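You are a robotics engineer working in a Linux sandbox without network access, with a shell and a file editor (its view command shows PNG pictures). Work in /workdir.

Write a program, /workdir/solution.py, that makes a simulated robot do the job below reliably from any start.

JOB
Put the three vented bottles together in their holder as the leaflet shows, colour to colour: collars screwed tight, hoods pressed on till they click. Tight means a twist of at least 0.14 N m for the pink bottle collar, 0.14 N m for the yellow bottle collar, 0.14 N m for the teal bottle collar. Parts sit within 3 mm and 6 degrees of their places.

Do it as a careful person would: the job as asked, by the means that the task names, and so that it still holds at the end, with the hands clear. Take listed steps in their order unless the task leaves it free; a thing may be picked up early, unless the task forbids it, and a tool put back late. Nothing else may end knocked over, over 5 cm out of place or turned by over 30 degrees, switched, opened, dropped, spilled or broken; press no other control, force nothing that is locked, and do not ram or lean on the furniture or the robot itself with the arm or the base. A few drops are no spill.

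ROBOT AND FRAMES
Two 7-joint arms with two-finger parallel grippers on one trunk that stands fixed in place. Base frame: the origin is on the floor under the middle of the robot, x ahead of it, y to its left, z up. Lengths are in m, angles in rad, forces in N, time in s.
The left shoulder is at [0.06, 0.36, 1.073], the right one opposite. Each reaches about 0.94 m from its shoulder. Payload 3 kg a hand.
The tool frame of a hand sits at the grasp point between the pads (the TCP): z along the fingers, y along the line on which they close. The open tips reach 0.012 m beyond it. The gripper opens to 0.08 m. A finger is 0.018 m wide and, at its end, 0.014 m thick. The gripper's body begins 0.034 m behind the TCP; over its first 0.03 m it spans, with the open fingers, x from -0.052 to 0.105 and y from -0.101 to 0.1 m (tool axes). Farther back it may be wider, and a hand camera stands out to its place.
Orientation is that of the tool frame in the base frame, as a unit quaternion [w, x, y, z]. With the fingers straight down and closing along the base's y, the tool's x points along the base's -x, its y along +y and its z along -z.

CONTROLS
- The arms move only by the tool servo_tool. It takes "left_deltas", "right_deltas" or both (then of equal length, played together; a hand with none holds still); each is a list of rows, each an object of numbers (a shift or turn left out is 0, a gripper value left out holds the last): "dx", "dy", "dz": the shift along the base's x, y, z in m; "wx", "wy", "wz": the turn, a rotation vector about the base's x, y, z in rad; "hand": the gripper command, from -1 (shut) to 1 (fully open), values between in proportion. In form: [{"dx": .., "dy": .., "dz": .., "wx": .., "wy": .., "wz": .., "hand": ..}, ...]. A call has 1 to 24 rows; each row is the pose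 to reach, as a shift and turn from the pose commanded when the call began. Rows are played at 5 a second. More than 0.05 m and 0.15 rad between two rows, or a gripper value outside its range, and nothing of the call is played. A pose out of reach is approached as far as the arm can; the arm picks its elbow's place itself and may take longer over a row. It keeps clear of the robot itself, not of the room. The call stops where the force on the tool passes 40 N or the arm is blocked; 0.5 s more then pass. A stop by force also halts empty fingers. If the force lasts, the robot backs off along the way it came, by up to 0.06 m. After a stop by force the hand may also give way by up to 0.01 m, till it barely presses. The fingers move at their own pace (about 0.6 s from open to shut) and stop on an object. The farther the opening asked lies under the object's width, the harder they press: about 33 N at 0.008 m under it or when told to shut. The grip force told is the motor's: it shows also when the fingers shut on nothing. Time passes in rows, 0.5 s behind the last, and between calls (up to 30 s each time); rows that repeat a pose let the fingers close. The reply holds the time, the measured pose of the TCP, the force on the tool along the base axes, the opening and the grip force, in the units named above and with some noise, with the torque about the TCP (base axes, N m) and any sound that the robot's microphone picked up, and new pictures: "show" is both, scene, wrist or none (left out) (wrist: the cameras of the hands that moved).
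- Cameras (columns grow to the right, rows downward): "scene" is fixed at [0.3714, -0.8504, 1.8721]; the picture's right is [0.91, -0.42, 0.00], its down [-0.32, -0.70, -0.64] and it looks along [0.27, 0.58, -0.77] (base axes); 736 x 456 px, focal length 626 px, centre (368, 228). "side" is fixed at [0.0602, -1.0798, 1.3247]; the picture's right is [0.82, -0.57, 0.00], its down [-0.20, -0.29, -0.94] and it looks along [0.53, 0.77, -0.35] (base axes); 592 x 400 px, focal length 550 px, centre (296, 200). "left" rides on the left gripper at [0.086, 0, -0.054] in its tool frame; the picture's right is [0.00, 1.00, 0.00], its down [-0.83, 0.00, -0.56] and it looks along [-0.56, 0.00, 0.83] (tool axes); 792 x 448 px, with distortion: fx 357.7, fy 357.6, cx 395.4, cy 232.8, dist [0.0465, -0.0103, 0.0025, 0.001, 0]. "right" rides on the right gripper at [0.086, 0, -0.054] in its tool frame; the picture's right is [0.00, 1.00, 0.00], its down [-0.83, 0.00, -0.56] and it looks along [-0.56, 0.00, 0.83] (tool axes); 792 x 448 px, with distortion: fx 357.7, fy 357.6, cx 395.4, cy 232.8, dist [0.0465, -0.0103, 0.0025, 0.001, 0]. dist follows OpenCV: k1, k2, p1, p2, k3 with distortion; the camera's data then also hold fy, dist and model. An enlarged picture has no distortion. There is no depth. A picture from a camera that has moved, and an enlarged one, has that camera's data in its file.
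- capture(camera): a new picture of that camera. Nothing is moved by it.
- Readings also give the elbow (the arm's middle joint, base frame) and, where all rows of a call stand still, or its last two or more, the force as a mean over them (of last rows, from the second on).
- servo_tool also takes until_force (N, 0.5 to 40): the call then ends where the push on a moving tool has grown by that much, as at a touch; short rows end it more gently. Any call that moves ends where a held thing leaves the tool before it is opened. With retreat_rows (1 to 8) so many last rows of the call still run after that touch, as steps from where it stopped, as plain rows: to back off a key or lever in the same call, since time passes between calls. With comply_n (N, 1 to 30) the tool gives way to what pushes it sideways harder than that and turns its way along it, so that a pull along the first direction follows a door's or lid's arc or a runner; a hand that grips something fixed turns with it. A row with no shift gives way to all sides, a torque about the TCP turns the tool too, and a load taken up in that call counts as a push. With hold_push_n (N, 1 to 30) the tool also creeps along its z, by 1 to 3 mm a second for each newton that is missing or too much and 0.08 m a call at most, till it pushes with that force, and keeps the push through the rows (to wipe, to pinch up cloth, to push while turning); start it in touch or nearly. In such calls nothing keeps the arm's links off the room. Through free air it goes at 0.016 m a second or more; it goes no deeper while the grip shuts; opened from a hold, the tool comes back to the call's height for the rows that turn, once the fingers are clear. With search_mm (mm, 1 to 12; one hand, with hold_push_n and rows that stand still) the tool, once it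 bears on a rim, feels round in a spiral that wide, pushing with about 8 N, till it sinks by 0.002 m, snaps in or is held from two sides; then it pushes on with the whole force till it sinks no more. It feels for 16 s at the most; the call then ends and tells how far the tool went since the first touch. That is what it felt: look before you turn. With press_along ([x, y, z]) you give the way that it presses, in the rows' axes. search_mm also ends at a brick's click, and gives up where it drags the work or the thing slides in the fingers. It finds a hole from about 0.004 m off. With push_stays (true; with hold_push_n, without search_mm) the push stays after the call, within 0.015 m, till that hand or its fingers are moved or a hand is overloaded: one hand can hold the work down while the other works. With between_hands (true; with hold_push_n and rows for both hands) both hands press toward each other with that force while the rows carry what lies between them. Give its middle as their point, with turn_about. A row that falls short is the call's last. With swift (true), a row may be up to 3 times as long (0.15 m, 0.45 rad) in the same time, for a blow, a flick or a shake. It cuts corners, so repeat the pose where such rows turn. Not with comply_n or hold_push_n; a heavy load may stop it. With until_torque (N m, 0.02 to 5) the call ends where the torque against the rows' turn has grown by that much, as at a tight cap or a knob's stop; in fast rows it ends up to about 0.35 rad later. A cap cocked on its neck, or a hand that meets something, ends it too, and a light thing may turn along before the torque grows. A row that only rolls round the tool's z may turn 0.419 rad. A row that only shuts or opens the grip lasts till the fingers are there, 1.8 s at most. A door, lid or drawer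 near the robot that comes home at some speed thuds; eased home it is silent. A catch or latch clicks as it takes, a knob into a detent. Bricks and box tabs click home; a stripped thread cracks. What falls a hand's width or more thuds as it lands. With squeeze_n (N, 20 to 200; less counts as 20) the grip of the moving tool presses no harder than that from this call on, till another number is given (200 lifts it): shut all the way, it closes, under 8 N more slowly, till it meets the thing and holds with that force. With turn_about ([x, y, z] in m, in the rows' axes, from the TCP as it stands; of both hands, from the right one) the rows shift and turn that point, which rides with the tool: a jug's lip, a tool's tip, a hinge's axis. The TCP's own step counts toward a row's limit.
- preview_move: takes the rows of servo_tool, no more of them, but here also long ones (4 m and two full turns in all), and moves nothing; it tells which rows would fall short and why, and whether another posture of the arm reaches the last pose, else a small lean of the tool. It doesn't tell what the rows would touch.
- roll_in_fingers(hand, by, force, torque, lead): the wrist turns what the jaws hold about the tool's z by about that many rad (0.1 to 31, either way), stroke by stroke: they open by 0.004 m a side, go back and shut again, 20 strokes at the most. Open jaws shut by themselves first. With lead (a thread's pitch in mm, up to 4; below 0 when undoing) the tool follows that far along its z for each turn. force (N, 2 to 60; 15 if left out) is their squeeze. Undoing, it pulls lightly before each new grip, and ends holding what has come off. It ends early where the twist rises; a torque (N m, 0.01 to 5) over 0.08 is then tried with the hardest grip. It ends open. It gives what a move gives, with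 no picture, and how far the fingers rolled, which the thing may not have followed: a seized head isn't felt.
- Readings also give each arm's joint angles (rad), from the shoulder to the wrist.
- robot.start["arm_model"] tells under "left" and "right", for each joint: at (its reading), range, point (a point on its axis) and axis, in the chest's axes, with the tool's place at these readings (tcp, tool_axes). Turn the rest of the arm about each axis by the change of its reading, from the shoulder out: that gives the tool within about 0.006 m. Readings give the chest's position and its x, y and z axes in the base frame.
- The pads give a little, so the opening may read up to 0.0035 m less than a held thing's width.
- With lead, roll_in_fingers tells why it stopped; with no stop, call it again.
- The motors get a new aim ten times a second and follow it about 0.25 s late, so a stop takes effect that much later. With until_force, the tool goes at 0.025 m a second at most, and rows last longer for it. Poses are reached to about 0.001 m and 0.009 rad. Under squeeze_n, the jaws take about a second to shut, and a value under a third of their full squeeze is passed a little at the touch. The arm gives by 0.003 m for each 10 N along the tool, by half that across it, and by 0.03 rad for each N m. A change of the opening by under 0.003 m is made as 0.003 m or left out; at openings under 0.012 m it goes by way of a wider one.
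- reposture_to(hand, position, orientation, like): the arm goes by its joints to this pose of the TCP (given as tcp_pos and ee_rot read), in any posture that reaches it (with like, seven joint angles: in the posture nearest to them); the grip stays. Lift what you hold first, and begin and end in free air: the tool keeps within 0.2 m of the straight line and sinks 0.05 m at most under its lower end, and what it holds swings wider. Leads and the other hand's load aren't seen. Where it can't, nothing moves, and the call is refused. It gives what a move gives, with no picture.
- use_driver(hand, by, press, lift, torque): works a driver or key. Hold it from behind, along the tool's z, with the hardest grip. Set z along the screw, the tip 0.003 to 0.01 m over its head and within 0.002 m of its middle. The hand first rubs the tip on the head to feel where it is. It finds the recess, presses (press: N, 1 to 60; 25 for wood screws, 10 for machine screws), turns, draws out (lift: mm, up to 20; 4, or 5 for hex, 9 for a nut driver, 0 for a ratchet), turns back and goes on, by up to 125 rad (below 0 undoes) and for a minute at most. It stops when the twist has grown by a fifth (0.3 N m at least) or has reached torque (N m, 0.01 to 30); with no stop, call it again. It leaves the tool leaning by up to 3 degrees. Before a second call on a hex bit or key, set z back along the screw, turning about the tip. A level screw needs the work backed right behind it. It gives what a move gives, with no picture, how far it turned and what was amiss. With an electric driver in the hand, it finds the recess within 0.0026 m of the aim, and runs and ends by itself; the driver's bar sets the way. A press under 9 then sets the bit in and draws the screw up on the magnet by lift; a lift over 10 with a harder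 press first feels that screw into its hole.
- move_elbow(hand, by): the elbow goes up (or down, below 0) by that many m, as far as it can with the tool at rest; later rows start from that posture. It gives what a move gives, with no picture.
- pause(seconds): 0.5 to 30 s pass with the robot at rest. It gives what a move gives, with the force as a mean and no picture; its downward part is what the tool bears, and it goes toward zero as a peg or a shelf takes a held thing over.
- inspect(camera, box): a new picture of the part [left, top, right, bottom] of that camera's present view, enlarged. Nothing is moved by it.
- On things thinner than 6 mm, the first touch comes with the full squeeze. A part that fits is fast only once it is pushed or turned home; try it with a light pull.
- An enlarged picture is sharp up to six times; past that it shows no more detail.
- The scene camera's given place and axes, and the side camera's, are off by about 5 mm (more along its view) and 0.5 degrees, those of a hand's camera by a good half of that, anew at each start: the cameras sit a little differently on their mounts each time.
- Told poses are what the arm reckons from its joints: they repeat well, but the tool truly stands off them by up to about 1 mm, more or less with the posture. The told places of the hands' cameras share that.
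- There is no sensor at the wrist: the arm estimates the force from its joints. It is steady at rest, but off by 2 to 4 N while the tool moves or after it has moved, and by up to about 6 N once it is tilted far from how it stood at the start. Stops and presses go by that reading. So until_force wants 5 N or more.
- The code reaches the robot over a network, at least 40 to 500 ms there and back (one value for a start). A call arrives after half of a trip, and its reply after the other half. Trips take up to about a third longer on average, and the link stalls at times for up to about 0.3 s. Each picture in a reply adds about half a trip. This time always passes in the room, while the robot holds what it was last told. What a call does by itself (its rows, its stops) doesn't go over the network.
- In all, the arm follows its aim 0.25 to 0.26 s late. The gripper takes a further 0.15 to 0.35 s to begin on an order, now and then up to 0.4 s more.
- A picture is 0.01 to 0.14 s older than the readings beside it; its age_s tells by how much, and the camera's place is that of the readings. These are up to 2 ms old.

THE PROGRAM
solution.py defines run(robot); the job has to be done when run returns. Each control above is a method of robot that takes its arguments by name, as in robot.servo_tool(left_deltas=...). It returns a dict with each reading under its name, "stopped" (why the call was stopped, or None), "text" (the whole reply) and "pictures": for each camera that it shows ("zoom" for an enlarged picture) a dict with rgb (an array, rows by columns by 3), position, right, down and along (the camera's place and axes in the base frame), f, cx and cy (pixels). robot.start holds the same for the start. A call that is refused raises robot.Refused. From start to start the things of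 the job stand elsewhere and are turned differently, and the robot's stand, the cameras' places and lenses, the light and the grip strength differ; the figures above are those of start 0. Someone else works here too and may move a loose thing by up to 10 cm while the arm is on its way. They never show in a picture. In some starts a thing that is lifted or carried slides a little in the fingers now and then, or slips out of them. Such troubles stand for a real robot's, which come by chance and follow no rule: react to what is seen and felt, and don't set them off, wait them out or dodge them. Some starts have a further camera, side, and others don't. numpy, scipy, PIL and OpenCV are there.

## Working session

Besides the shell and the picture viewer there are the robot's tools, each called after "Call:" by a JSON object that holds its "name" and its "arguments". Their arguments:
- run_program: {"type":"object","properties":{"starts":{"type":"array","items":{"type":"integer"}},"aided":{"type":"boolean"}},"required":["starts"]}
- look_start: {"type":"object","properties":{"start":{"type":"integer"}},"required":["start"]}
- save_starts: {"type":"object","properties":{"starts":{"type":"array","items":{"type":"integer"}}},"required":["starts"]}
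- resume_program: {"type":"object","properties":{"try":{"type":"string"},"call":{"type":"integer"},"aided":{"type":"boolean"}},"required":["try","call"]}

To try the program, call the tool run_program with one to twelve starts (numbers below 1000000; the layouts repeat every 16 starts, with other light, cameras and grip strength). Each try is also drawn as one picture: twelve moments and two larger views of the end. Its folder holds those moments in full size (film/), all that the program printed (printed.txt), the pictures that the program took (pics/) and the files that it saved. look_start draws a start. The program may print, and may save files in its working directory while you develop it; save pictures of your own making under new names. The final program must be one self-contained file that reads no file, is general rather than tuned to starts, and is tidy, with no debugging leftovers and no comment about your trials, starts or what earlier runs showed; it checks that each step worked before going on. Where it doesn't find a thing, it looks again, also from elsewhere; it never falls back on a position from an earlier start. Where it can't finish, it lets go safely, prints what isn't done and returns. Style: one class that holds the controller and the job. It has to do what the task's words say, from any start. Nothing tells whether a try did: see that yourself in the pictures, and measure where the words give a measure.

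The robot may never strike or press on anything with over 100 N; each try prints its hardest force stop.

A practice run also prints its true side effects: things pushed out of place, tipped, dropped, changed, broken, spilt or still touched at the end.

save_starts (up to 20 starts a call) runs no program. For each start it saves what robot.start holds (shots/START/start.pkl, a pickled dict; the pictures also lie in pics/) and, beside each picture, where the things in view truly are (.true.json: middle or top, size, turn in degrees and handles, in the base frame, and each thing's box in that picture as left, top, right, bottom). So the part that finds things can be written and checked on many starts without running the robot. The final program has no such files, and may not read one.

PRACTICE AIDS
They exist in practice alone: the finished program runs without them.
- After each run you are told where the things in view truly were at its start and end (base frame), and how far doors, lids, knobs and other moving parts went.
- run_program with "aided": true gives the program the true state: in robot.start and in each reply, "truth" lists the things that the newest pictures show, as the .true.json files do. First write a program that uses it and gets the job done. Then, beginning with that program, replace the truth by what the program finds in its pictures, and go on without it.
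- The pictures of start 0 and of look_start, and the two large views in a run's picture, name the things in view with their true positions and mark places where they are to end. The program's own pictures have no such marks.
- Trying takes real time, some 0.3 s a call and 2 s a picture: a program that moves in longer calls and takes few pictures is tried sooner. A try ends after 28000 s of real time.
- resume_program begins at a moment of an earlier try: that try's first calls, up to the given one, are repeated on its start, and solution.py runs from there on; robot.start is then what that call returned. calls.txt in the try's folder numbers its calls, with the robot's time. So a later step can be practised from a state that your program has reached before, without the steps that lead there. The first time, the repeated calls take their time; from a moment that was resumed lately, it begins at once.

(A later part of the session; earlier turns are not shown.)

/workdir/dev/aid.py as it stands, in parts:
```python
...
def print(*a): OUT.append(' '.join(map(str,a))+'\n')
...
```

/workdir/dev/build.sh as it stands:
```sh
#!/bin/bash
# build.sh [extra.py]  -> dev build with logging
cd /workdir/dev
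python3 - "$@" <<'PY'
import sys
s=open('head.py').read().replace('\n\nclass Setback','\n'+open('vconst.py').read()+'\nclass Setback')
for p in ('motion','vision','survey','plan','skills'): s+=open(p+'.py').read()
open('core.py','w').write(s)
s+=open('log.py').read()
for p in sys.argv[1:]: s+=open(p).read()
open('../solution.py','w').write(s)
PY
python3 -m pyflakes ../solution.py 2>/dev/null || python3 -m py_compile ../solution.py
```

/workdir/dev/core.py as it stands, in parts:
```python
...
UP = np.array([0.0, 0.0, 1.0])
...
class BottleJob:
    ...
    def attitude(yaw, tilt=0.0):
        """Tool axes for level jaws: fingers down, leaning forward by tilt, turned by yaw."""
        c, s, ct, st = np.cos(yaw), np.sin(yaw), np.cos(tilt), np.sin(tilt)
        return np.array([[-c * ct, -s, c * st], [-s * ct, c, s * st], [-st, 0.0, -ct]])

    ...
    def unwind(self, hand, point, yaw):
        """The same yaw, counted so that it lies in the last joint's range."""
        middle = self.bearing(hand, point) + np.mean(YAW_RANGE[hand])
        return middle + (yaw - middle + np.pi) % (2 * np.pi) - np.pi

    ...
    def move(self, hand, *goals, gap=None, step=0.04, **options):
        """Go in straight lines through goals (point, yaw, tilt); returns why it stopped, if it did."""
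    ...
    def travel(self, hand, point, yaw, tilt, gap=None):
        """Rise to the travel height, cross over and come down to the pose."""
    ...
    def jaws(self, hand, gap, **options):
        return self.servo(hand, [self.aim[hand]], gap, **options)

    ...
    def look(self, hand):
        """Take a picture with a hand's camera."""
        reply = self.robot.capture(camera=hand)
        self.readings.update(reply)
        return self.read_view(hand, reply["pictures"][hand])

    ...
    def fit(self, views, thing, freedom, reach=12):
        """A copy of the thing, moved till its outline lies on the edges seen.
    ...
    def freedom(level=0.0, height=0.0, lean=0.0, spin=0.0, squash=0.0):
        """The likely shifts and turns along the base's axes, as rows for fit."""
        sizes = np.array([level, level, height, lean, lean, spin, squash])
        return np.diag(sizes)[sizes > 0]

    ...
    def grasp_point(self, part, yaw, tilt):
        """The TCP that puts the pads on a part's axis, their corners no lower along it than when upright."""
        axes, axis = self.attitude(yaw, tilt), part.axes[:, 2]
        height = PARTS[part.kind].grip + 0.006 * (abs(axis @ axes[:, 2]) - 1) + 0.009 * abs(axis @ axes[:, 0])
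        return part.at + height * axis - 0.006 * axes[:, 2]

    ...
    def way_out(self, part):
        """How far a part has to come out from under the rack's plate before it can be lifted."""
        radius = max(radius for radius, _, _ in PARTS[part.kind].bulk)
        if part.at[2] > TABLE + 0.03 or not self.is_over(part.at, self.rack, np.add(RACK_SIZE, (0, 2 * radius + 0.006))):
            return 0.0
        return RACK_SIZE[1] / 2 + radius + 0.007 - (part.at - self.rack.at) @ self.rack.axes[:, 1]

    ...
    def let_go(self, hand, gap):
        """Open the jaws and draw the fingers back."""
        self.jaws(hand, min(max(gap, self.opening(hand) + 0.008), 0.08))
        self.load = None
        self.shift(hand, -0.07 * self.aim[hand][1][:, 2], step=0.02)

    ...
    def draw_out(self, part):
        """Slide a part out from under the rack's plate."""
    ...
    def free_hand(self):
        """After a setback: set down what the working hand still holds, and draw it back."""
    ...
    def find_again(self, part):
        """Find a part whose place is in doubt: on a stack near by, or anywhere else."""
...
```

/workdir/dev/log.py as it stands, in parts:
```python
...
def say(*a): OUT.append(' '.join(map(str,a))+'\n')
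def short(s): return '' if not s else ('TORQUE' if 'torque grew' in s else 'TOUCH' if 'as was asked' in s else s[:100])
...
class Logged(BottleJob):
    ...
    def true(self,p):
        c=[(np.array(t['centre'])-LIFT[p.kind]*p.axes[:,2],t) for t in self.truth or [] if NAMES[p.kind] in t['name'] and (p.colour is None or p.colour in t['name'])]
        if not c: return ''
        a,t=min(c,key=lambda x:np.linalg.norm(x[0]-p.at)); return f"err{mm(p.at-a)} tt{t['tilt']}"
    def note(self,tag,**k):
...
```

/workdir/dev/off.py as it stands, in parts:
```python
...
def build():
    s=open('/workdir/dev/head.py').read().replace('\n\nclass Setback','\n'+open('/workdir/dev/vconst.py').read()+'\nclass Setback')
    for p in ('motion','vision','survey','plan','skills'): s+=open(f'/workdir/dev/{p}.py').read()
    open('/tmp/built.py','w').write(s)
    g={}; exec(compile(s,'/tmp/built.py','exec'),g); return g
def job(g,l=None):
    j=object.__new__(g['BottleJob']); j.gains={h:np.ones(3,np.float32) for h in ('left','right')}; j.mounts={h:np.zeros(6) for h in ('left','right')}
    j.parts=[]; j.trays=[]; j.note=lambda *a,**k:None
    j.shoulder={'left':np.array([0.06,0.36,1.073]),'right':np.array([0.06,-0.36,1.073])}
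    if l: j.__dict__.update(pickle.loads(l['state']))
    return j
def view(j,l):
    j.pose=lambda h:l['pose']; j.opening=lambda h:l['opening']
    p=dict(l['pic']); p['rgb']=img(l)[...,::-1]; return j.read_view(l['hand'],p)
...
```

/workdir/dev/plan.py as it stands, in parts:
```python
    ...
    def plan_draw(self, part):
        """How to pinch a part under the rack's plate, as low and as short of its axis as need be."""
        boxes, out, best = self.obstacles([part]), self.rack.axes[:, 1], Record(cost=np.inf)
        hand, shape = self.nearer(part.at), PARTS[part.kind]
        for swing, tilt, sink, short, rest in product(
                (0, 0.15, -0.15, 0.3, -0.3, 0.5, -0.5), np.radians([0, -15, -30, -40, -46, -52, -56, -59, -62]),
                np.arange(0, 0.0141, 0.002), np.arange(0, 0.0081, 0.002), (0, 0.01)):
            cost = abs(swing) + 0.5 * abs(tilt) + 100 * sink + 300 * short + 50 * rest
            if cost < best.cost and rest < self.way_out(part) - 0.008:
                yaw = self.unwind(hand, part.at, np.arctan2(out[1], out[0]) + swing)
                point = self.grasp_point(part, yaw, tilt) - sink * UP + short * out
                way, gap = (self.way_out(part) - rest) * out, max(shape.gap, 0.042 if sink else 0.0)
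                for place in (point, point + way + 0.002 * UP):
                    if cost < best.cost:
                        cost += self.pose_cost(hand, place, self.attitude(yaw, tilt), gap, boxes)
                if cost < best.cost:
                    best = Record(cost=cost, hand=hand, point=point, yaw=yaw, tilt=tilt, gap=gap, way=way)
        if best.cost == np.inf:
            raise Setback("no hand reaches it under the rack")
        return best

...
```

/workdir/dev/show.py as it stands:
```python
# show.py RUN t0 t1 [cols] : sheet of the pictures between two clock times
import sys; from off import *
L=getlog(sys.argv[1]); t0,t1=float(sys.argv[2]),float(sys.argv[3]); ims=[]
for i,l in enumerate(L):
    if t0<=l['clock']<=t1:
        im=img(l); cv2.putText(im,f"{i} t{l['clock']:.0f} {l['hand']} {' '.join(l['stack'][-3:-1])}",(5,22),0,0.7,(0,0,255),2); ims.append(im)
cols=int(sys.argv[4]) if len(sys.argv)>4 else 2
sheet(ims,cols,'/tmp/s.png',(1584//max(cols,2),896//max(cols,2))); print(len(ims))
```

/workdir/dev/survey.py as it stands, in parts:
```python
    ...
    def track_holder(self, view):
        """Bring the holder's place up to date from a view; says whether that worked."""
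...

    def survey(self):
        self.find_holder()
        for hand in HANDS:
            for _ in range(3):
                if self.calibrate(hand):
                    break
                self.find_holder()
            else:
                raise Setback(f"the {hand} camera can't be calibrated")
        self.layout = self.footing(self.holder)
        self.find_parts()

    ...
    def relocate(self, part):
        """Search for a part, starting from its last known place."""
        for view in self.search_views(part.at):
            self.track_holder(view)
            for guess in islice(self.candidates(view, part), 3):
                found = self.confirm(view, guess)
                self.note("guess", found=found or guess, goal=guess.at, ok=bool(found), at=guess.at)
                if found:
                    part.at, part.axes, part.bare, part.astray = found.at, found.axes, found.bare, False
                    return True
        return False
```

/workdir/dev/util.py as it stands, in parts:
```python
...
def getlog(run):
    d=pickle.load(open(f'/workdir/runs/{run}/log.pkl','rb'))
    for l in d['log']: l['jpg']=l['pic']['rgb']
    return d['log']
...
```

Call:
{"name": "resume_program", "arguments": {"try": "runs/013_start3", "call": 165, "aided": true}}

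```text
start 3: the program ran to its end; ended at 516 s after 74 calls; force stops 0; side effects: none; picture: runs/016_start3/film.png
truly, at the start (base frame, m): bamboo bottle holder middle [0.711, 0.113, 0.758], turned -90.0 degrees; pink vented bottle middle [0.681, 0.353, 0.787], turned -90.0 degrees; blue vent tube middle [0.596, -0.112, 0.78], turned -90.0 degrees; latex teat middle [0.596, -0.187, 0.761], turned -90.0 degrees; yellow vented bottle middle [0.766, 0.353, 0.787], turned -90.0 degrees; blue vent tube middle [0.681, -0.112, 0.78], turned -90.0 degrees; latex teat middle [0.681, -0.187, 0.761], turned -90.0 degrees; teal vented bottle middle [0.596, 0.353, 0.787], turned -90.0 degrees; blue vent tube middle [0.766, -0.112, 0.78], turned -90.0 degrees; latex teat middle [0.766, -0.187, 0.761], turned -90.0 degrees; pink bottle collar middle [0.766, -0.265, 0.755], turned -135.0 degrees; pink bottle hood middle [0.766, 0.446, 0.762], turned -135.0 degrees; yellow bottle collar middle [0.596, -0.265, 0.755], turned -135.0 degrees; yellow bottle hood middle [0.681, 0.446, 0.762], turned -135.0 degrees; teal bottle collar middle [0.681, -0.265, 0.755], turned -135.0 degrees; teal bottle hood middle [0.596, 0.446, 0.762], turned -135.0 degrees
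truly, at the end (base frame, m): bamboo bottle holder middle [0.711, 0.113, 0.758], turned -90.0 degrees; pink vented bottle middle [0.723, 0.203, 0.791], turned -93.0 degrees; blue vent tube middle [0.722, 0.114, 0.816], turned -86.0 degrees; latex teat middle [0.722, 0.203, 0.853], turned -91.0 degrees; yellow vented bottle middle [0.722, 0.114, 0.791], turned -87.0 degrees; blue vent tube middle [0.723, 0.203, 0.816], turned -94.0 degrees; latex teat middle [0.721, 0.023, 0.853], turned -79.0 degrees; teal vented bottle middle [0.722, 0.023, 0.791], turned -87.0 degrees; blue vent tube middle [0.721, 0.024, 0.816], turned -90.0 degrees; latex teat middle [0.691, -0.166, 0.761], turned -118.0 degrees; pink bottle collar middle [0.767, -0.261, 0.755], turned -135.0 degrees; pink bottle hood middle [0.766, 0.446, 0.762], turned -135.0 degrees; yellow bottle collar middle [0.597, -0.261, 0.755], turned -135.0 degrees; yellow bottle hood middle [0.681, 0.446, 0.762], turned -135.0 degrees; teal bottle collar middle [0.637, -0.215, 0.755], turned -139.0 degrees; teal bottle hood middle [0.596, 0.446, 0.762], turned -135.0 degrees
```

```bash
cd /workdir/runs; ls | tail -2; cut -c1-230 016*/out.txt
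```

```text
015_start5
016_start3
[344] guess d(-0.2 -0.4 0.0) lean0.000 det1.00 s0.79/1.00 err(-1.4 -1.1 0.0) tt0 ok=True at=[ 0.6868 -0.1268  0.744 ]
found False [ 0.6866 -0.1271  0.744 ] err(-1.4 -1.1 0.0) tt0 depth 0.0127
[344] draw cost=3.2568 hand=right point=[ 0.6866 -0.1319  0.7695] yaw=-1.5689 tilt=-0.9076 gap=0.042
[362] pinch F[-0.3, -1.5, 2.9] z0.7696 o0.0235 g17.1 
[365] pinch F[1.8, -2.8, 1.5] z0.7722 o0.021 g19.6 
drawn False [ 0.6864 -0.1564  0.744 ] err(-0.6 -1.4 0.0) tt0
[368] draw cost=0.0 hand=right point=[ 0.6864 -0.1564  0.779 ] yaw=-1.5689 tilt=0.0 gap=0.028
[379] pinch F[0.1, -0.4, 0.9] z0.7791 o0.0075 g19.6 
[381] pinch F[-0.2, -0.6, 1.0] z0.7811 o0.0069 g17.5 
drawn False [ 0.6858 -0.1663  0.744 ] err(-0.2 -1.3 0.0) tt0
[406] pinch F[0.5, -1.9, 3.7] z0.7871 o0.0 g7.1 
[408] pinch F[-0.1, -0.5, 6.4] z0.7869 o0.0 g6.8 TOUCH
PUSHED 0.022 stopped in row 4 (right hand): the force on the tool changed by as much as was asked; the commanded pose now lies on the row's line, as far along as the tool got
[420] guess d(0.1 0.0 0.2) lean0.000 det1.00 s0.92/1.00 err(-1.5 -0.7 0.0) tt0 ok=True at=[ 0.6855 -0.1657  0.7438]
found False [ 0.6855 -0.1657  0.744 ] err(-1.5 -0.7 0.0) tt0 depth -0.0259
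[440] pinch F[-0.2, -0.1, 5.9] z0.7875 o0.0 g7.0 
[443] pinch F[0.4, -2.3, 7.5] z0.7867 o0.0 g7.1 TOUCH
PUSHED 0.028 stopped in row 6 (right hand): the force on the tool changed by as much as was asked; the commanded pose now lies on the row's line, as far along as the tool got
[455] guess d(-0.2 -0.2 0.1) lean0.000 det1.00 s0.91/1.00 err(-1.6 -0.5 0.0) tt0 ok=True at=[ 0.6856 -0.1653  0.7439]
found False [ 0.6854 -0.1655  0.744 ] err(-1.6 -0.5 0.0) tt0 depth -0.0257
[475] pinch F[1.2, -0.1, 3.0] z0.78 o0.0 g0.0 
[478] pinch F[-0.3, -1.8, 1.7] z0.7737 o0.0 g0.0 TOUCH
PUSHED 0.032 stopped in row 7 (right hand): the force on the tool changed by as much as was asked; the commanded pose now lies on the row's line, as far along as the tool got
[493] guess d(-0.3 -0.1 0.2) lean0.000 det1.00 s0.87/0.97 err(-0.7 -0.0 0.0) tt0 ok=True at=[ 0.6916 -0.1579  0.7438]
found False [ 0.6913 -0.158   0.744 ] err(-0.7 -0.0 0.0) tt0 depth -0.0182
[493] draw cost=0.0 hand=right point=[ 0.6913 -0.158   0.779 ] yaw=-1.5689 tilt=0.0 gap=0.028
[509] pinch F[1.0, -1.8, 1.7] z0.7785 o0.0074 g19.8 
[511] pinch F[0.5, -0.4, 2.6] z0.781 o0.007 g17.6 
drawn False [ 0.69   -0.1666  0.744 ] err(-1.0 -0.6 0.0) tt0
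cpu 5.653092743
```

```bash
cd /workdir/dev; cat > x_draw.py <<'EOF'
class Draw(Resumed):
    def run(self):
        teat=next(p for p in self.parts if p.kind=='teat' and not p.well); teat.astray=True
        self.find_again(teat)
        for depth,along in ((0.022,0.042),(0.028,0.042),(0.032,0.045),(0.036,0.045)):
            h='right'; out=self.rack.axes[:,1]; yaw=self.unwind(h,teat.at,np.arctan2(out[1],out[0])); tilt=-1.047
            p=self.grasp_point(teat,yaw,tilt)-0.0105*UP+0.002*out
            self.travel(h,p-0.085*self.attitude(yaw,tilt)[:,2],yaw,tilt,0.042); s=self.move(h,(p,yaw,tilt),step=0.005,until_force=7)
            self.jaws(h,0.0,squeeze_n=20); self.note('pinch',s=short(s))
            goal=self.rack.at+self.rack.axes@(along*self.rack.axes[0,0],0.028-depth,0); d=(goal-teat.at)*(1,1,0)
            s=self.move(h,(p+0.0005*UP+d-out*(d@out),yaw,tilt),(p+0.0005*UP+d,yaw,tilt),step=0.005,until_force=8); self.note('pinch')
            self.let_go(h,0.042); teat.astray=True; say('PUSHED',depth,short(s))
            for _ in range(4):
                try:
                    if teat.astray: self.find_again(teat); say('found',teat.astray,teat.at.round(4),self.true(teat),'depth',round(0.028-(teat.at-self.rack.at)@self.rack.axes[:,1],4))
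                    elif self.way_out(teat)>0.02: self.draw_out(teat); say('drawn',teat.astray,teat.at.round(4),self.true(teat))
                    else: break
                except Setback as e: say('SETBACK',e); self.free_hand()
JOB=Draw
EOF
./build.sh x_res.py x_draw.py
```

```text
(no output)
```

Call:
{"name": "resume_program", "arguments": {"try": "runs/013_start3", "call": 165, "aided": true}}

```text
start 3: the program ran to its end; ended at 512 s after 61 calls; force stops 0; side effects: none; picture: runs/017_start3/film.png
truly, at the start (base frame, m): bamboo bottle holder middle [0.711, 0.113, 0.758], turned -90.0 degrees; pink vented bottle middle [0.681, 0.353, 0.787], turned -90.0 degrees; blue vent tube middle [0.596, -0.112, 0.78], turned -90.0 degrees; latex teat middle [0.596, -0.187, 0.761], turned -90.0 degrees; yellow vented bottle middle [0.766, 0.353, 0.787], turned -90.0 degrees; blue vent tube middle [0.681, -0.112, 0.78], turned -90.0 degrees; latex teat middle [0.681, -0.187, 0.761], turned -90.0 degrees; teal vented bottle middle [0.596, 0.353, 0.787], turned -90.0 degrees; blue vent tube middle [0.766, -0.112, 0.78], turned -90.0 degrees; latex teat middle [0.766, -0.187, 0.761], turned -90.0 degrees; pink bottle collar middle [0.766, -0.265, 0.755], turned -135.0 degrees; pink bottle hood middle [0.766, 0.446, 0.762], turned -135.0 degrees; yellow bottle collar middle [0.596, -0.265, 0.755], turned -135.0 degrees; yellow bottle hood middle [0.681, 0.446, 0.762], turned -135.0 degrees; teal bottle collar middle [0.681, -0.265, 0.755], turned -135.0 degrees; teal bottle hood middle [0.596, 0.446, 0.762], turned -135.0 degrees
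truly, at the end (base frame, m): bamboo bottle holder middle [0.711, 0.113, 0.758], turned -90.0 degrees; pink vented bottle middle [0.723, 0.203, 0.791], turned -93.0 degrees; blue vent tube middle [0.722, 0.114, 0.816], turned -86.0 degrees; latex teat middle [0.722, 0.203, 0.853], turned -91.0 degrees; yellow vented bottle middle [0.722, 0.114, 0.791], turned -87.0 degrees; blue vent tube middle [0.723, 0.203, 0.816], turned -94.0 degrees; latex teat middle [0.721, 0.023, 0.853], turned -79.0 degrees; teal vented bottle middle [0.722, 0.023, 0.791], turned -87.0 degrees; blue vent tube middle [0.721, 0.024, 0.816], turned -90.0 degrees; latex teat middle [0.694, -0.152, 0.761], turned -108.0 degrees; pink bottle collar middle [0.771, -0.259, 0.755], turned -134.0 degrees; pink bottle hood middle [0.766, 0.446, 0.762], turned -135.0 degrees; yellow bottle collar middle [0.601, -0.263, 0.755], turned -134.0 degrees; yellow bottle hood middle [0.681, 0.446, 0.762], turned -135.0 degrees; teal bottle collar middle [0.707, -0.233, 0.755], turned -135.0 degrees; teal bottle hood middle [0.596, 0.446, 0.762], turned -135.0 degrees
```

```bash
cd /workdir/runs; cut -c1-200 017*/out.txt
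```

```text
[344] guess d(-0.1 0.5 -0.2) lean0.000 det1.00 s0.77/1.00 err(-1.3 -1.1 0.0) tt0 ok=True at=[ 0.6868 -0.1277  0.7442]
[362] !! right [0.6886, -0.134, 0.7757] 0.0099 [] stopped in row 1 (right hand): the held thing left the tool; the commanded pose is now the measured 
[362] pinch s= F[0.5, -1.9, 1.4] z0.7757 o0.0099 g19.8 stopped in row 1 (right hand): the held thing left the tool; the commanded pose is now the measured 
[364] pinch F[0.5, 0.3, 5.6] z0.7765 o0.0098 g19.4 TOUCH
PUSHED 0.022 TOUCH
[386] guess d(-0.1 -0.0 0.0) lean0.000 det1.00 s0.66/1.00 err(-1.4 -0.6 0.0) tt0 ok=True at=[ 0.6907 -0.1256  0.744 ]
found False [ 0.6906 -0.1256  0.744 ] err(-1.4 -0.6 0.0) tt0 depth 0.0142
[386] draw cost=3.3923 hand=right point=[ 0.6906 -0.1303  0.7695] yaw=-1.5689 tilt=-0.9076 gap=0.042
[405] pinch F[0.2, -1.0, 2.4] z0.7695 o0.0238 g8.7 
[408] pinch F[0.9, -0.2, 0.9] z0.7713 o0.0205 g19.1 
drawn False [ 0.6903 -0.1555  0.744 ] err(-0.7 -1.5 0.0) tt0
[422] pinch s=TOUCH F[-0.9, -0.3, 6.0] z0.7874 o0.0 g0.0 
[424] pinch F[2.0, -1.3, 2.3] z0.7862 o0.0 g0.5 TOUCH
PUSHED 0.028 TOUCH
[440] guess d(-0.2 -0.1 0.0) lean0.000 det1.00 s0.87/0.86 err(-1.5 -0.4 0.0) tt0 ok=True at=[ 0.6927 -0.1523  0.744 ]
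found False [ 0.6925 -0.1524  0.744 ] err(-1.5 -0.4 0.0) tt0 depth -0.0126
[458] pinch s=TOUCH F[0.0, -1.2, 8.3] z0.7871 o0.0 g3.6 
[460] pinch F[-0.5, -0.7, 1.8] z0.7866 o0.0 g3.1 TOUCH
PUSHED 0.032 TOUCH
[475] guess d(-0.3 -0.1 0.1) lean0.000 det1.00 s0.83/0.86 err(-1.6 -0.7 0.0) tt0 ok=True at=[ 0.6927 -0.1526  0.7439]
found False [ 0.6924 -0.1527  0.744 ] err(-1.6 -0.7 0.0) tt0 depth -0.0128
[493] pinch s=TOUCH F[0.8, 0.0, 5.4] z0.7872 o0.0 g0.0 
[495] pinch F[-0.1, -0.2, 2.6] z0.7867 o0.0 g0.1 TOUCH
PUSHED 0.036 TOUCH
[511] guess d(-0.2 0.0 0.1) lean0.000 det1.00 s0.87/0.86 err(-1.3 -0.7 0.0) tt0 ok=True at=[ 0.6929 -0.1527  0.7439]
found False [ 0.6927 -0.1527  0.744 ] err(-1.3 -0.7 0.0) tt0 depth -0.0128
cpu 7.158341619
```

```bash
cd /workdir/dev; cat > x_draw.py <<'EOF'
class Draw(Resumed):
    def run(self):
        teat=next(p for p in self.parts if p.kind=='teat' and not p.well); teat.astray=True
        teat.at=np.array([0.6868,-0.1271,0.744])
        for depth in DEPTHS:
            h='right'; out=self.rack.axes[:,1]; yaw=self.unwind(h,teat.at,np.arctan2(out[1],out[0])); tilt=-0.907
            p=teat.at+0.028*out; p[2]=0.763; now=0.028-(teat.at-self.rack.at)@out
            self.travel(h,p+0.03*UP+0.025*out,yaw,tilt,0.0); s=self.move(h,(p,yaw,tilt),step=0.005,until_force=7); self.note('pinch',s=short(s))
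            s=self.move(h,(p-out*(depth-now+0.003),yaw,tilt),step=0.005,until_force=8); self.note('pinch',s=short(s))
            self.move(h,(p,yaw,tilt),(p+0.03*UP+0.025*out,yaw,tilt),step=0.01); teat.astray=True
            for _ in range(5):
                try:
                    if teat.astray: self.find_again(teat); say('found',teat.astray,teat.at.round(4),self.true(teat),'depth',round(0.028-(teat.at-self.rack.at)@self.rack.axes[:,1],4))
                    elif self.way_out(teat): self.draw_out(teat); say('drawn',teat.astray,teat.at.round(4),self.true(teat))
                    else: break
                except Setback as e: say('SETBACK',e); self.free_hand()
    def note(self,tag,**k):
        super().note(tag,**k)
        if tag=='pinch': self.look('right')
JOB=Draw
DEPTHS=[0.029]
EOF
./build.sh x_res.py x_draw.py
```

```text
(no output)
```

Call:
{"name": "resume_program", "arguments": {"try": "runs/013_start3", "call": 165, "aided": true}}

```text
start 3: the program ran to its end; ended at 405 s after 27 calls; force stops 0; side effects: none; picture: runs/018_start3/film.png
truly, at the start (base frame, m): bamboo bottle holder middle [0.711, 0.113, 0.758], turned -90.0 degrees; pink vented bottle middle [0.681, 0.353, 0.787], turned -90.0 degrees; blue vent tube middle [0.596, -0.112, 0.78], turned -90.0 degrees; latex teat middle [0.596, -0.187, 0.761], turned -90.0 degrees; yellow vented bottle middle [0.766, 0.353, 0.787], turned -90.0 degrees; blue vent tube middle [0.681, -0.112, 0.78], turned -90.0 degrees; latex teat middle [0.681, -0.187, 0.761], turned -90.0 degrees; teal vented bottle middle [0.596, 0.353, 0.787], turned -90.0 degrees; blue vent tube middle [0.766, -0.112, 0.78], turned -90.0 degrees; latex teat middle [0.766, -0.187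, 0.761], turned -90.0 degrees; pink bottle collar middle [0.766, -0.265, 0.755], turned -135.0 degrees; pink bottle hood middle [0.766, 0.446, 0.762], turned -135.0 degrees; yellow bottle collar middle [0.596, -0.265, 0.755], turned -135.0 degrees; yellow bottle hood middle [0.681, 0.446, 0.762], turned -135.0 degrees; teal bottle collar middle [0.681, -0.265, 0.755], turned -135.0 degrees; teal bottle hood middle [0.596, 0.446, 0.762], turned -135.0 degrees
truly, at the end (base frame, m): bamboo bottle holder middle [0.711, 0.113, 0.758], turned -90.0 degrees; pink vented bottle middle [0.723, 0.203, 0.791], turned -93.0 degrees; blue vent tube middle [0.722, 0.114, 0.816], turned -86.0 degrees; latex teat middle [0.722, 0.203, 0.853], turned -91.0 degrees; yellow vented bottle middle [0.722, 0.114, 0.791], turned -87.0 degrees; blue vent tube middle [0.723, 0.203, 0.816], turned -94.0 degrees; latex teat middle [0.721, 0.023, 0.853], turned -79.0 degrees; teal vented bottle middle [0.722, 0.023, 0.791], turned -87.0 degrees; blue vent tube middle [0.721, 0.024, 0.816], turned -90.0 degrees; latex teat middle [0.686, -0.102, 0.761], turned -110.0 degrees; pink bottle collar middle [0.768, -0.253, 0.755], turned -134.0 degrees; pink bottle hood middle [0.766, 0.446, 0.762], turned -135.0 degrees; yellow bottle collar middle [0.598, -0.255, 0.755], turned -134.0 degrees; yellow bottle hood middle [0.681, 0.446, 0.762], turned -135.0 degrees; teal bottle collar middle [0.683, -0.261, 0.755], turned -134.0 degrees; teal bottle hood middle [0.596, 0.446, 0.762], turned -135.0 degrees
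```

```bash
cd /workdir/runs; cut -c1-200 018*/out.txt; cd ../dev; python3 show.py 018_start3 0 999 3
```

```text
[343] pinch s= F[0.4, -2.0, 1.9] z0.7633 o0.0 g21.2 
[345] pinch s= F[0.8, -2.9, 3.0] z0.764 o0.0 g21.3 
[364] guess d(0.3 0.1 0.0) lean0.000 det1.00 s0.80/0.92 err(-1.5 -0.7 0.0) tt0 ok=True at=[ 0.6863 -0.1118  0.744 ]
found False [ 0.6865 -0.1117  0.744 ] err(-1.5 -0.7 0.0) tt0 depth 0.0281
[364] draw cost=8.4329 hand=right point=[ 0.6865 -0.1244  0.7675] yaw=-1.5689 tilt=-0.9076 gap=0.042
[384] pinch F[1.1, -0.3, 1.3] z0.7678 o0.0 g26.1 
SETBACK the jaws missed it
[404] guess d(-0.3 -0.2 0.1) lean0.000 det1.00 s0.84/0.81 err(-1.6 0.8 0.0) tt0 ok=True at=[ 0.6847 -0.101   0.7439]
found False [ 0.6844 -0.1012  0.744 ] err(-1.6 0.8 0.0) tt0 depth 0.0387
SETBACK no hand reaches it under the rack
SETBACK no hand reaches it under the rack
cpu 10.839111644
9
```

View /tmp/s.png

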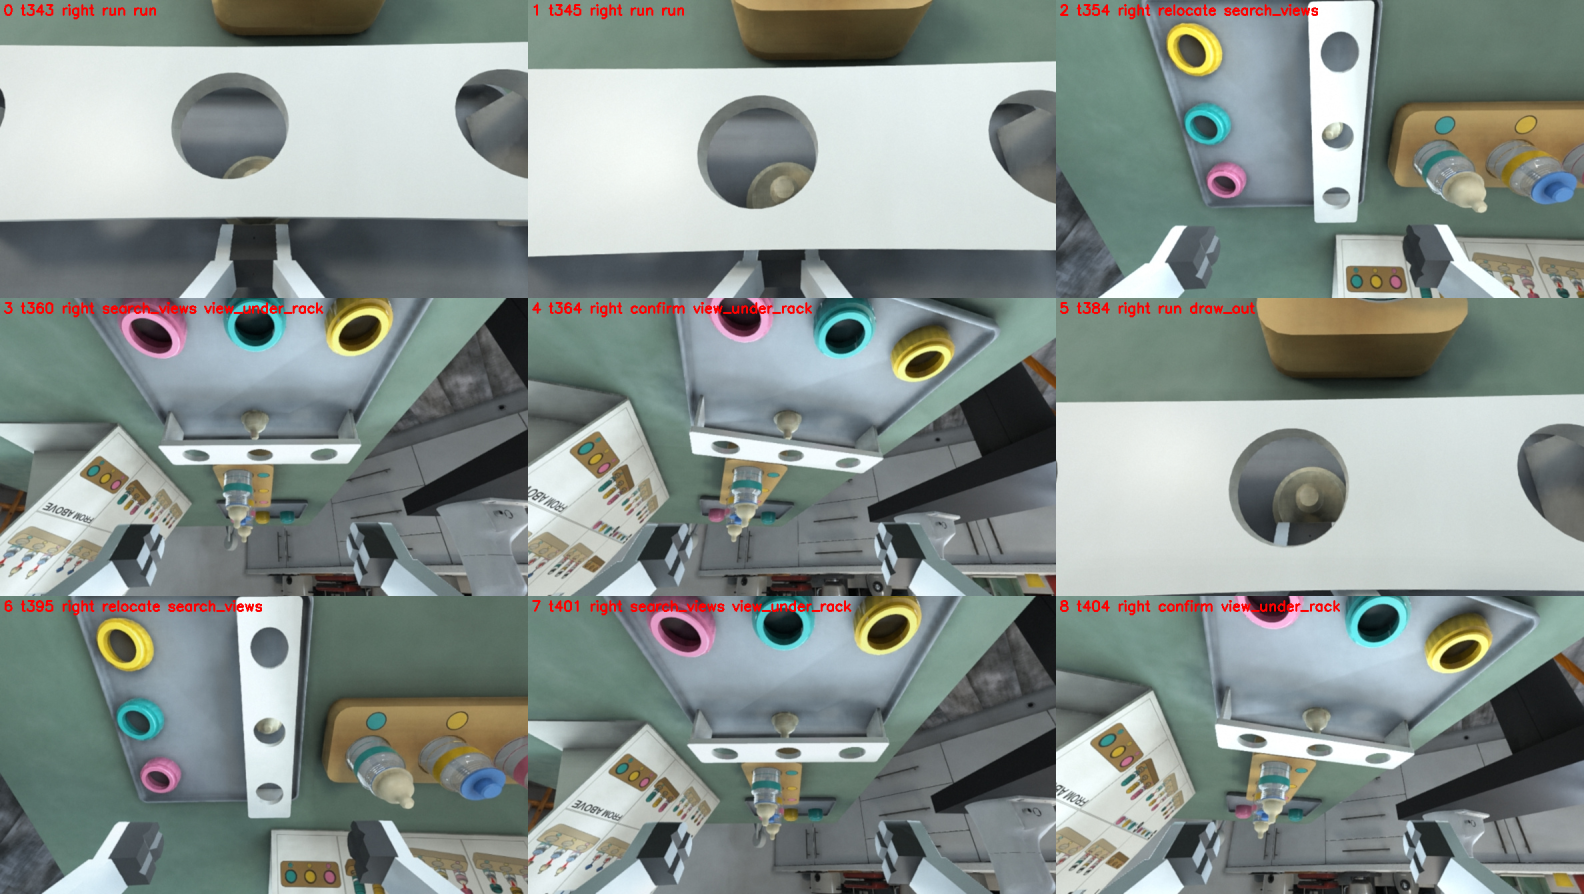

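```bash
cd /workdir/dev; python3 - <<'EOF'
from util import *
for run in ('018_start3','017_start3','016_start3'):
  print(run)
  for i,l in enumerate(getlog(run)[:10]):
    print(i,round(l['clock']),l['pose'][0].round(4),[(t['name'][:9],t['centre'][:2]) for t in l['truth'] if ('collar' in t['name'] or 'tray' in t['name'] or 'teat' in t['name'] and t['centre'][2]<0.8) and t['centre'][1]<0])
EOF
```

```text
018_start3
0 343 [ 0.6871 -0.1542  0.7633] [('latex tea', [0.688, -0.126]), ('pink bott', [0.766, -0.265]), ('yellow bo', [0.596, -0.265]), ('teal bott', [0.681, -0.265])]
1 345 [ 0.6874 -0.1369  0.764 ] [('latex tea', [0.688, -0.111]), ('pink bott', [0.768, -0.254]), ('yellow bo', [0.598, -0.256]), ('teal bott', [0.683, -0.255])]
2 354 [ 0.6536 -0.1263  0.9755] [('latex tea', [0.688, -0.111]), ('pink bott', [0.768, -0.254]), ('yellow bo', [0.598, -0.256]), ('teal bott', [0.683, -0.262])]
3 360 [ 0.6792 -0.2861  0.9348] [('latex tea', [0.688, -0.111]), ('pink bott', [0.768, -0.254]), ('yellow bo', [0.598, -0.256]), ('teal bott', [0.683, -0.262])]
4 364 [ 0.7386 -0.278   0.9349] [('latex tea', [0.688, -0.111]), ('pink bott', [0.768, -0.254]), ('yellow bo', [0.598, -0.256]), ('teal bott', [0.683, -0.262])]
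5 384 [ 0.6863 -0.1247  0.7678] [('latex tea', [0.686, -0.102]), ('pink bott', [0.768, -0.253]), ('yellow bo', [0.598, -0.255]), ('teal bott', [0.683, -0.261])]
6 395 [ 0.6529 -0.111   0.9756] [('latex tea', [0.686, -0.102]), ('pink bott', [0.768, -0.253]), ('yellow bo', [0.598, -0.255]), ('teal bott', [0.683, -0.261])]
7 401 [ 0.6795 -0.2864  0.9346] [('latex tea', [0.686, -0.102]), ('pink bott', [0.768, -0.253]), ('yellow bo', [0.598, -0.255]), ('teal bott', [0.683, -0.261])]
8 404 [ 0.7372 -0.2676  0.9348] [('latex tea', [0.686, -0.102]), ('pink bott', [0.768, -0.253]), ('yellow bo', [0.598, -0.255]), ('teal bott', [0.683, -0.261])]
017_start3
0 334 [ 0.7319 -0.1874  0.9752] [('latex tea', [0.688, -0.126]), ('pink bott', [0.766, -0.265]), ('yellow bo', [0.596, -0.265]), ('teal bott', [0.681, -0.265])]
1 340 [ 0.6795 -0.2862  0.9362] [('latex tea', [0.688, -0.126]), ('pink bott', [0.766, -0.265]), ('yellow bo', [0.596, -0.265]), ('teal bott', [0.681, -0.265])]
2 344 [ 0.7393 -0.2938  0.9351] [('latex tea', [0.688, -0.126]), ('pink bott', [0.766, -0.265]), ('yellow bo', [0.596, -0.265]), ('teal bott', [0.681, -0.265])]
3 375 [ 0.6528 -0.1267  0.9744] [('latex tea', [0.692, -0.125]), ('pink bott', [0.768, -0.261]), ('yellow bo', [0.598, -0.264]), ('teal bott', [0.683, -0.262])]
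4 382 [ 0.6788 -0.2863  0.9348] [('latex tea', [0.692, -0.125]), ('pink bott', [0.768, -0.261]), ('yellow bo', [0.598, -0.264]), ('teal bott', [0.683, -0.262])]
5 386 [ 0.7427 -0.2923  0.9343] [('latex tea', [0.692, -0.125]), ('pink bott', [0.768, -0.261]), ('yellow bo', [0.598, -0.264]), ('teal bott', [0.683, -0.262])]
6 411 [ 0.6911 -0.2165  0.8138] [('latex tea', [0.691, -0.154]), ('pink bott', [0.768, -0.261]), ('yellow bo', [0.598, -0.264]), ('teal bott', [0.683, -0.262])]
7 434 [ 0.6559 -0.1549  0.9752] [('latex tea', [0.694, -0.152]), ('pink bott', [0.771, -0.259]), ('yellow bo', [0.601, -0.263]), ('teal bott', [0.692, -0.252])]
8 440 [ 0.745  -0.3194  0.9353] [('latex tea', [0.694, -0.152]), ('pink bott', [0.771, -0.259]), ('yellow bo', [0.601, -0.263]), ('teal bott', [0.692, -0.252])]
9 469 [ 0.6587 -0.1523  0.9755] [('latex tea', [0.694, -0.152]), ('pink bott', [0.771, -0.259]), ('yellow bo', [0.601, -0.263]), ('teal bott', [0.699, -0.243])]
016_start3
0 334 [ 0.7317 -0.1874  0.9759] [('latex tea', [0.688, -0.126]), ('pink bott', [0.766, -0.265]), ('yellow bo', [0.596, -0.265]), ('teal bott', [0.681, -0.265])]
1 341 [ 0.6797 -0.2862  0.9353] [('latex tea', [0.688, -0.126]), ('pink bott', [0.766, -0.265]), ('yellow bo', [0.596, -0.265]), ('teal bott', [0.681, -0.265])]
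2 344 [ 0.7388 -0.293   0.9354] [('latex tea', [0.688, -0.126]), ('pink bott', [0.766, -0.265]), ('yellow bo', [0.596, -0.265]), ('teal bott', [0.681, -0.265])]
3 368 [ 0.6867 -0.216   0.8146] [('latex tea', [0.687, -0.155]), ('pink bott', [0.766, -0.265]), ('yellow bo', [0.596, -0.265]), ('teal bott', [0.681, -0.265])]
4 384 [ 0.6868 -0.1671  0.8511] [('latex tea', [0.686, -0.165]), ('pink bott', [0.766, -0.265]), ('yellow bo', [0.596, -0.265]), ('teal bott', [0.681, -0.265])]
5 390 [ 0.686  -0.166   0.8494] [('latex tea', [0.686, -0.165]), ('pink bott', [0.766, -0.265]), ('yellow bo', [0.596, -0.265]), ('teal bott', [0.681, -0.265])]
6 390 [ 0.686  -0.166   0.8494] [('latex tea', [0.686, -0.165]), ('pink bott', [0.766, -0.265]), ('yellow bo', [0.596, -0.265]), ('teal bott', [0.681, -0.265])]
7 417 [ 0.6514 -0.1653  0.9735] [('latex tea', [0.687, -0.165]), ('pink bott', [0.766, -0.265]), ('yellow bo', [0.596, -0.265]), ('teal bott', [0.674, -0.258])]
8 420 [ 0.6763 -0.1721  0.9339] [('latex tea', [0.687, -0.165]), ('pink bott', [0.766, -0.265]), ('yellow bo', [0.596, -0.265]), ('teal bott', [0.674, -0.258])]
9 424 [ 0.6857 -0.1657  0.8482] [('latex tea', [0.687, -0.165]), ('pink bott', [0.766, -0.265]), ('yellow bo', [0.596, -0.265]), ('teal bott', [0.674, -0.258])]
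```

```bash
cd /workdir/dev; cat > ed.py <<'EOF'
def edit(f,*pairs):
    s=open(f).read()
    for a,b in pairs:
        assert s.count(a)==1,(f,a,s.count(a))
        s=s.replace(a,b)
    open(f,'w').write(s)
EOF
python3 - <<'EOF'
from ed import edit
edit('plan.py',("np.arange(0, 0.0141, 0.002), np.arange(0, 0.0081, 0.002), (0, 0.01)):","np.arange(0, 0.0141, 0.001), (0, 0.0015, 0.003, 0.0045), (0, 0.01)):"),("300 * short","600 * short"))
edit('survey.py',("""    def survey(self):""","""    def track_trays(self, view):
        \"\"\"Bring the places of the trays up to date from a wide view; the rack goes along with its tray.\"\"\"
        for tray in self.trays:
            found = self.fit([view], tray, self.freedom(0.005, spin=0.02), 24)
            if found.seen > 0.5 and found.support > 0.55:
                if tray is self.trays[0]:
                    turn = found.axes @ tray.axes.T
                    self.rack = Record(at=found.at + turn @ (self.rack.at - tray.at), axes=turn @ self.rack.axes)
                tray.at, tray.axes = found.at, found.axes

    def survey(self):"""),
("""            self.track_holder(view)
            for guess""","""            self.track_holder(view)
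            self.track_trays(view)
            for guess"""))
EOF
python3 - <<'EOF'
from off import *
g=build()
for run in ('018_start3','016_start3'):
  L=getlog(run)
  for i,l in enumerate(L):
    if 'search_views' in l['stack'] or 'confirm' in l['stack']:
        j=job(g,l); v=view(j,l); out=[]
        for t in j.trays:
            f=j.fit([v],t,j.freedom(0.005,spin=0.02),24); out.append(f"d{((f.at-t.at)*1000).round(1)[:2]} {np.arctan2(*(f.axes@t.axes.T)[1::-1,0]):.3f} s{f.support:.2f}/{f.seen:.2f}")
        print(run,i,l['stack'][-2],out,j.rack.at.round(4)[:2])
EOF
```

```text
018_start3 2 search_views ['d[ 1.3 10.4] 0.009 s0.91/0.64', 'd[0. 0.] 0.000 s0.00/0.00'] [ 0.6788 -0.1119]
018_start3 3 view_under_rack ['d[1.9 0. ] 0.004 s0.65/0.37', 'd[-0.6  0.3] -0.001 s0.42/1.00'] [ 0.6788 -0.1119]
018_start3 4 view_under_rack ['d[ 2.5 13. ] 0.002 s0.43/0.47', 'd[-0.3  2.5] 0.001 s0.42/1.00'] [ 0.6788 -0.1119]
018_start3 6 search_views ['d[ 1.7 11.1] 0.009 s0.92/0.65', 'd[0. 0.] 0.000 s0.00/0.00'] [ 0.6788 -0.1119]
018_start3 7 view_under_rack ['d[1.9 0.1] 0.004 s0.70/0.37', 'd[-1.1  0.6] -0.002 s0.43/1.00'] [ 0.6788 -0.1119]
018_start3 8 view_under_rack ['d[2.3 7.2] 0.003 s0.35/0.40', 'd[-1.4  1.8] -0.002 s0.40/1.00'] [ 0.6788 -0.1119]
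016_start3 0 search_views ['d[ 0.7 -0.9] 0.000 s0.93/0.31', 'd[0. 0.] 0.000 s0.00/0.00'] [ 0.6788 -0.1119]
016_start3 1 view_under_rack ['d[1.2 0. ] -0.006 s0.56/0.37', 'd[-1.  0.] -0.002 s0.42/1.00'] [ 0.6788 -0.1119]
016_start3 2 view_under_rack ['d[1.6 3.6] -0.005 s0.46/0.53', 'd[-0.4  1.9] -0.001 s0.37/1.00'] [ 0.6788 -0.1119]
016_start3 7 search_views ['d[ 0.6 -0.3] -0.001 s0.93/0.40', 'd[0. 0.] 0.000 s0.00/0.00'] [ 0.6788 -0.1119]
016_start3 8 confirm ['d[ 0.5 -0.7] -0.000 s0.94/0.36', 'd[ 0.  -0.8] 0.000 s0.07/0.10'] [ 0.6788 -0.1119]
016_start3 11 search_views ['d[0.3 0.1] 0.001 s0.92/0.39', 'd[0. 0.] 0.000 s0.00/0.00'] [ 0.6788 -0.1119]
016_start3 12 confirm ['d[ 0.2 -0.6] -0.000 s0.94/0.35', 'd[ 0.  -1.3] 0.001 s0.12/0.11'] [ 0.6788 -0.1119]
016_start3 15 search_views ['d[2.1 4.2] -0.001 s0.97/0.64', 'd[0. 0.] 0.000 s0.00/0.00'] [ 0.6788 -0.1119]
016_start3 16 view_under_rack ['d[ 2.7 12.6] -0.003 s0.35/0.73', 'd[-1.3  1.3] -0.000 s0.34/1.00'] [ 0.6788 -0.1119]
```

```bash
cd /workdir/dev; sed -i 's/if found.seen > 0.5 and found.support > 0.55:/if found.seen > 0.3 and found.support > 0.8:/' survey.py; sed -i 's/DEPTHS=\[0.029\]/DEPTHS=[0.04]/' x_draw.py; ./build.sh x_res.py x_draw.py
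```

```text
(no output)
```

Call:
{"name": "resume_program", "arguments": {"try": "runs/013_start3", "call": 165, "aided": true}}

```text
start 3: the program ran to its end; ended at 393 s after 24 calls; force stops 0; side effects: none; picture: runs/019_start3/film.png
truly, at the start (base frame, m): bamboo bottle holder middle [0.711, 0.113, 0.758], turned -90.0 degrees; pink vented bottle middle [0.681, 0.353, 0.787], turned -90.0 degrees; blue vent tube middle [0.596, -0.112, 0.78], turned -90.0 degrees; latex teat middle [0.596, -0.187, 0.761], turned -90.0 degrees; yellow vented bottle middle [0.766, 0.353, 0.787], turned -90.0 degrees; blue vent tube middle [0.681, -0.112, 0.78], turned -90.0 degrees; latex teat middle [0.681, -0.187, 0.761], turned -90.0 degrees; teal vented bottle middle [0.596, 0.353, 0.787], turned -90.0 degrees; blue vent tube middle [0.766, -0.112, 0.78], turned -90.0 degrees; latex teat middle [0.766, -0.187, 0.761], turned -90.0 degrees; pink bottle collar middle [0.766, -0.265, 0.755], turned -135.0 degrees; pink bottle hood middle [0.766, 0.446, 0.762], turned -135.0 degrees; yellow bottle collar middle [0.596, -0.265, 0.755], turned -135.0 degrees; yellow bottle hood middle [0.681, 0.446, 0.762], turned -135.0 degrees; teal bottle collar middle [0.681, -0.265, 0.755], turned -135.0 degrees; teal bottle hood middle [0.596, 0.446, 0.762], turned -135.0 degrees
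truly, at the end (base frame, m): bamboo bottle holder middle [0.711, 0.113, 0.758], turned -90.0 degrees; pink vented bottle middle [0.723, 0.203, 0.791], turned -93.0 degrees; blue vent tube middle [0.722, 0.114, 0.816], turned -86.0 degrees; latex teat middle [0.722, 0.203, 0.853], turned -91.0 degrees; yellow vented bottle middle [0.722, 0.114, 0.791], turned -87.0 degrees; blue vent tube middle [0.723, 0.203, 0.816], turned -94.0 degrees; latex teat middle [0.721, 0.023, 0.853], turned -79.0 degrees; teal vented bottle middle [0.722, 0.023, 0.791], turned -87.0 degrees; blue vent tube middle [0.721, 0.024, 0.816], turned -90.0 degrees; latex teat middle [0.688, -0.149, 0.761], turned -105.0 degrees; pink bottle collar middle [0.768, -0.252, 0.755], turned -134.0 degrees; pink bottle hood middle [0.766, 0.446, 0.762], turned -135.0 degrees; yellow bottle collar middle [0.598, -0.254, 0.755], turned -134.0 degrees; yellow bottle hood middle [0.681, 0.446, 0.762], turned -135.0 degrees; teal bottle collar middle [0.683, -0.267, 0.755], turned -132.0 degrees; teal bottle hood middle [0.596, 0.446, 0.762], turned -135.0 degrees
```

```bash
cd /workdir/runs; cut -c1-200 019*/out.txt
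```

```text
[342] pinch s= F[1.5, -0.9, 1.2] z0.7635 o0.0 g21.2 
[346] pinch s= F[-0.5, -2.1, 5.1] z0.7638 o0.0 g21.6 
[364] guess d(-0.3 -1.4 0.2) lean0.000 det1.00 s0.78/1.00 err(-1.1 -0.1 0.0) tt0 ok=True at=[ 0.6872 -0.1027  0.7438]
found False [ 0.6869 -0.1041  0.744 ] err(-1.1 -0.1 0.0) tt0 depth 0.019
[364] draw cost=3.1168 hand=right point=[ 0.687  -0.1092  0.7689] yaw=-1.561 tilt=-1.0297 gap=0.042
[384] pinch F[0.5, -1.0, 3.4] z0.7689 o0.0229 g16.6 
[388] pinch F[-0.4, 2.1, 4.3] z0.7709 o0.0206 g18.1 
drawn False [ 0.6877 -0.1504  0.744 ] err(-0.3 -1.4 0.0) tt0
cpu 4.371498257
```

```bash
cd /workdir/dev; ./build.sh; cat > rep.sh <<'EOF'
#!/bin/bash
# rep.sh NNN : short report
cd /workdir/runs
for d in $1_*; do echo "== $d $(tr '\n' ';' < $d/printed.txt | cut -c1-200)"; grep -E "SETBACK|Traceback|Error|guess|draw |!!|c1000" $d/out.txt | grep -v "heard: snap'\] *$" | cut -c1-190; echo "   turned: $(grep -B1 screwed $d/out.txt | grep -o 'turned=[0-9.]*' | cut -c8-11 | tr '\n' ' ') dz: $(grep screwed $d/out.txt | awk '{print $5}' | tr '\n' ' ') press: $(grep 'clicked=True' $d/out.txt | awk '{print $3}' | tr '\n' ' ') minseat: $(grep seated $d/out.txt | grep -o ' s[01]\.[0-9]*' | sort | head -2 | tr -d '\n') minheld: $(grep ' held ' $d/out.txt | grep -o ' s[01]\.[0-9]*' | sort | head -2 | tr -d '\n') lowers: $(grep -c lower $d/out.txt)"; done
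EOF
chmod +x rep.sh
```

```text
(no output)
```

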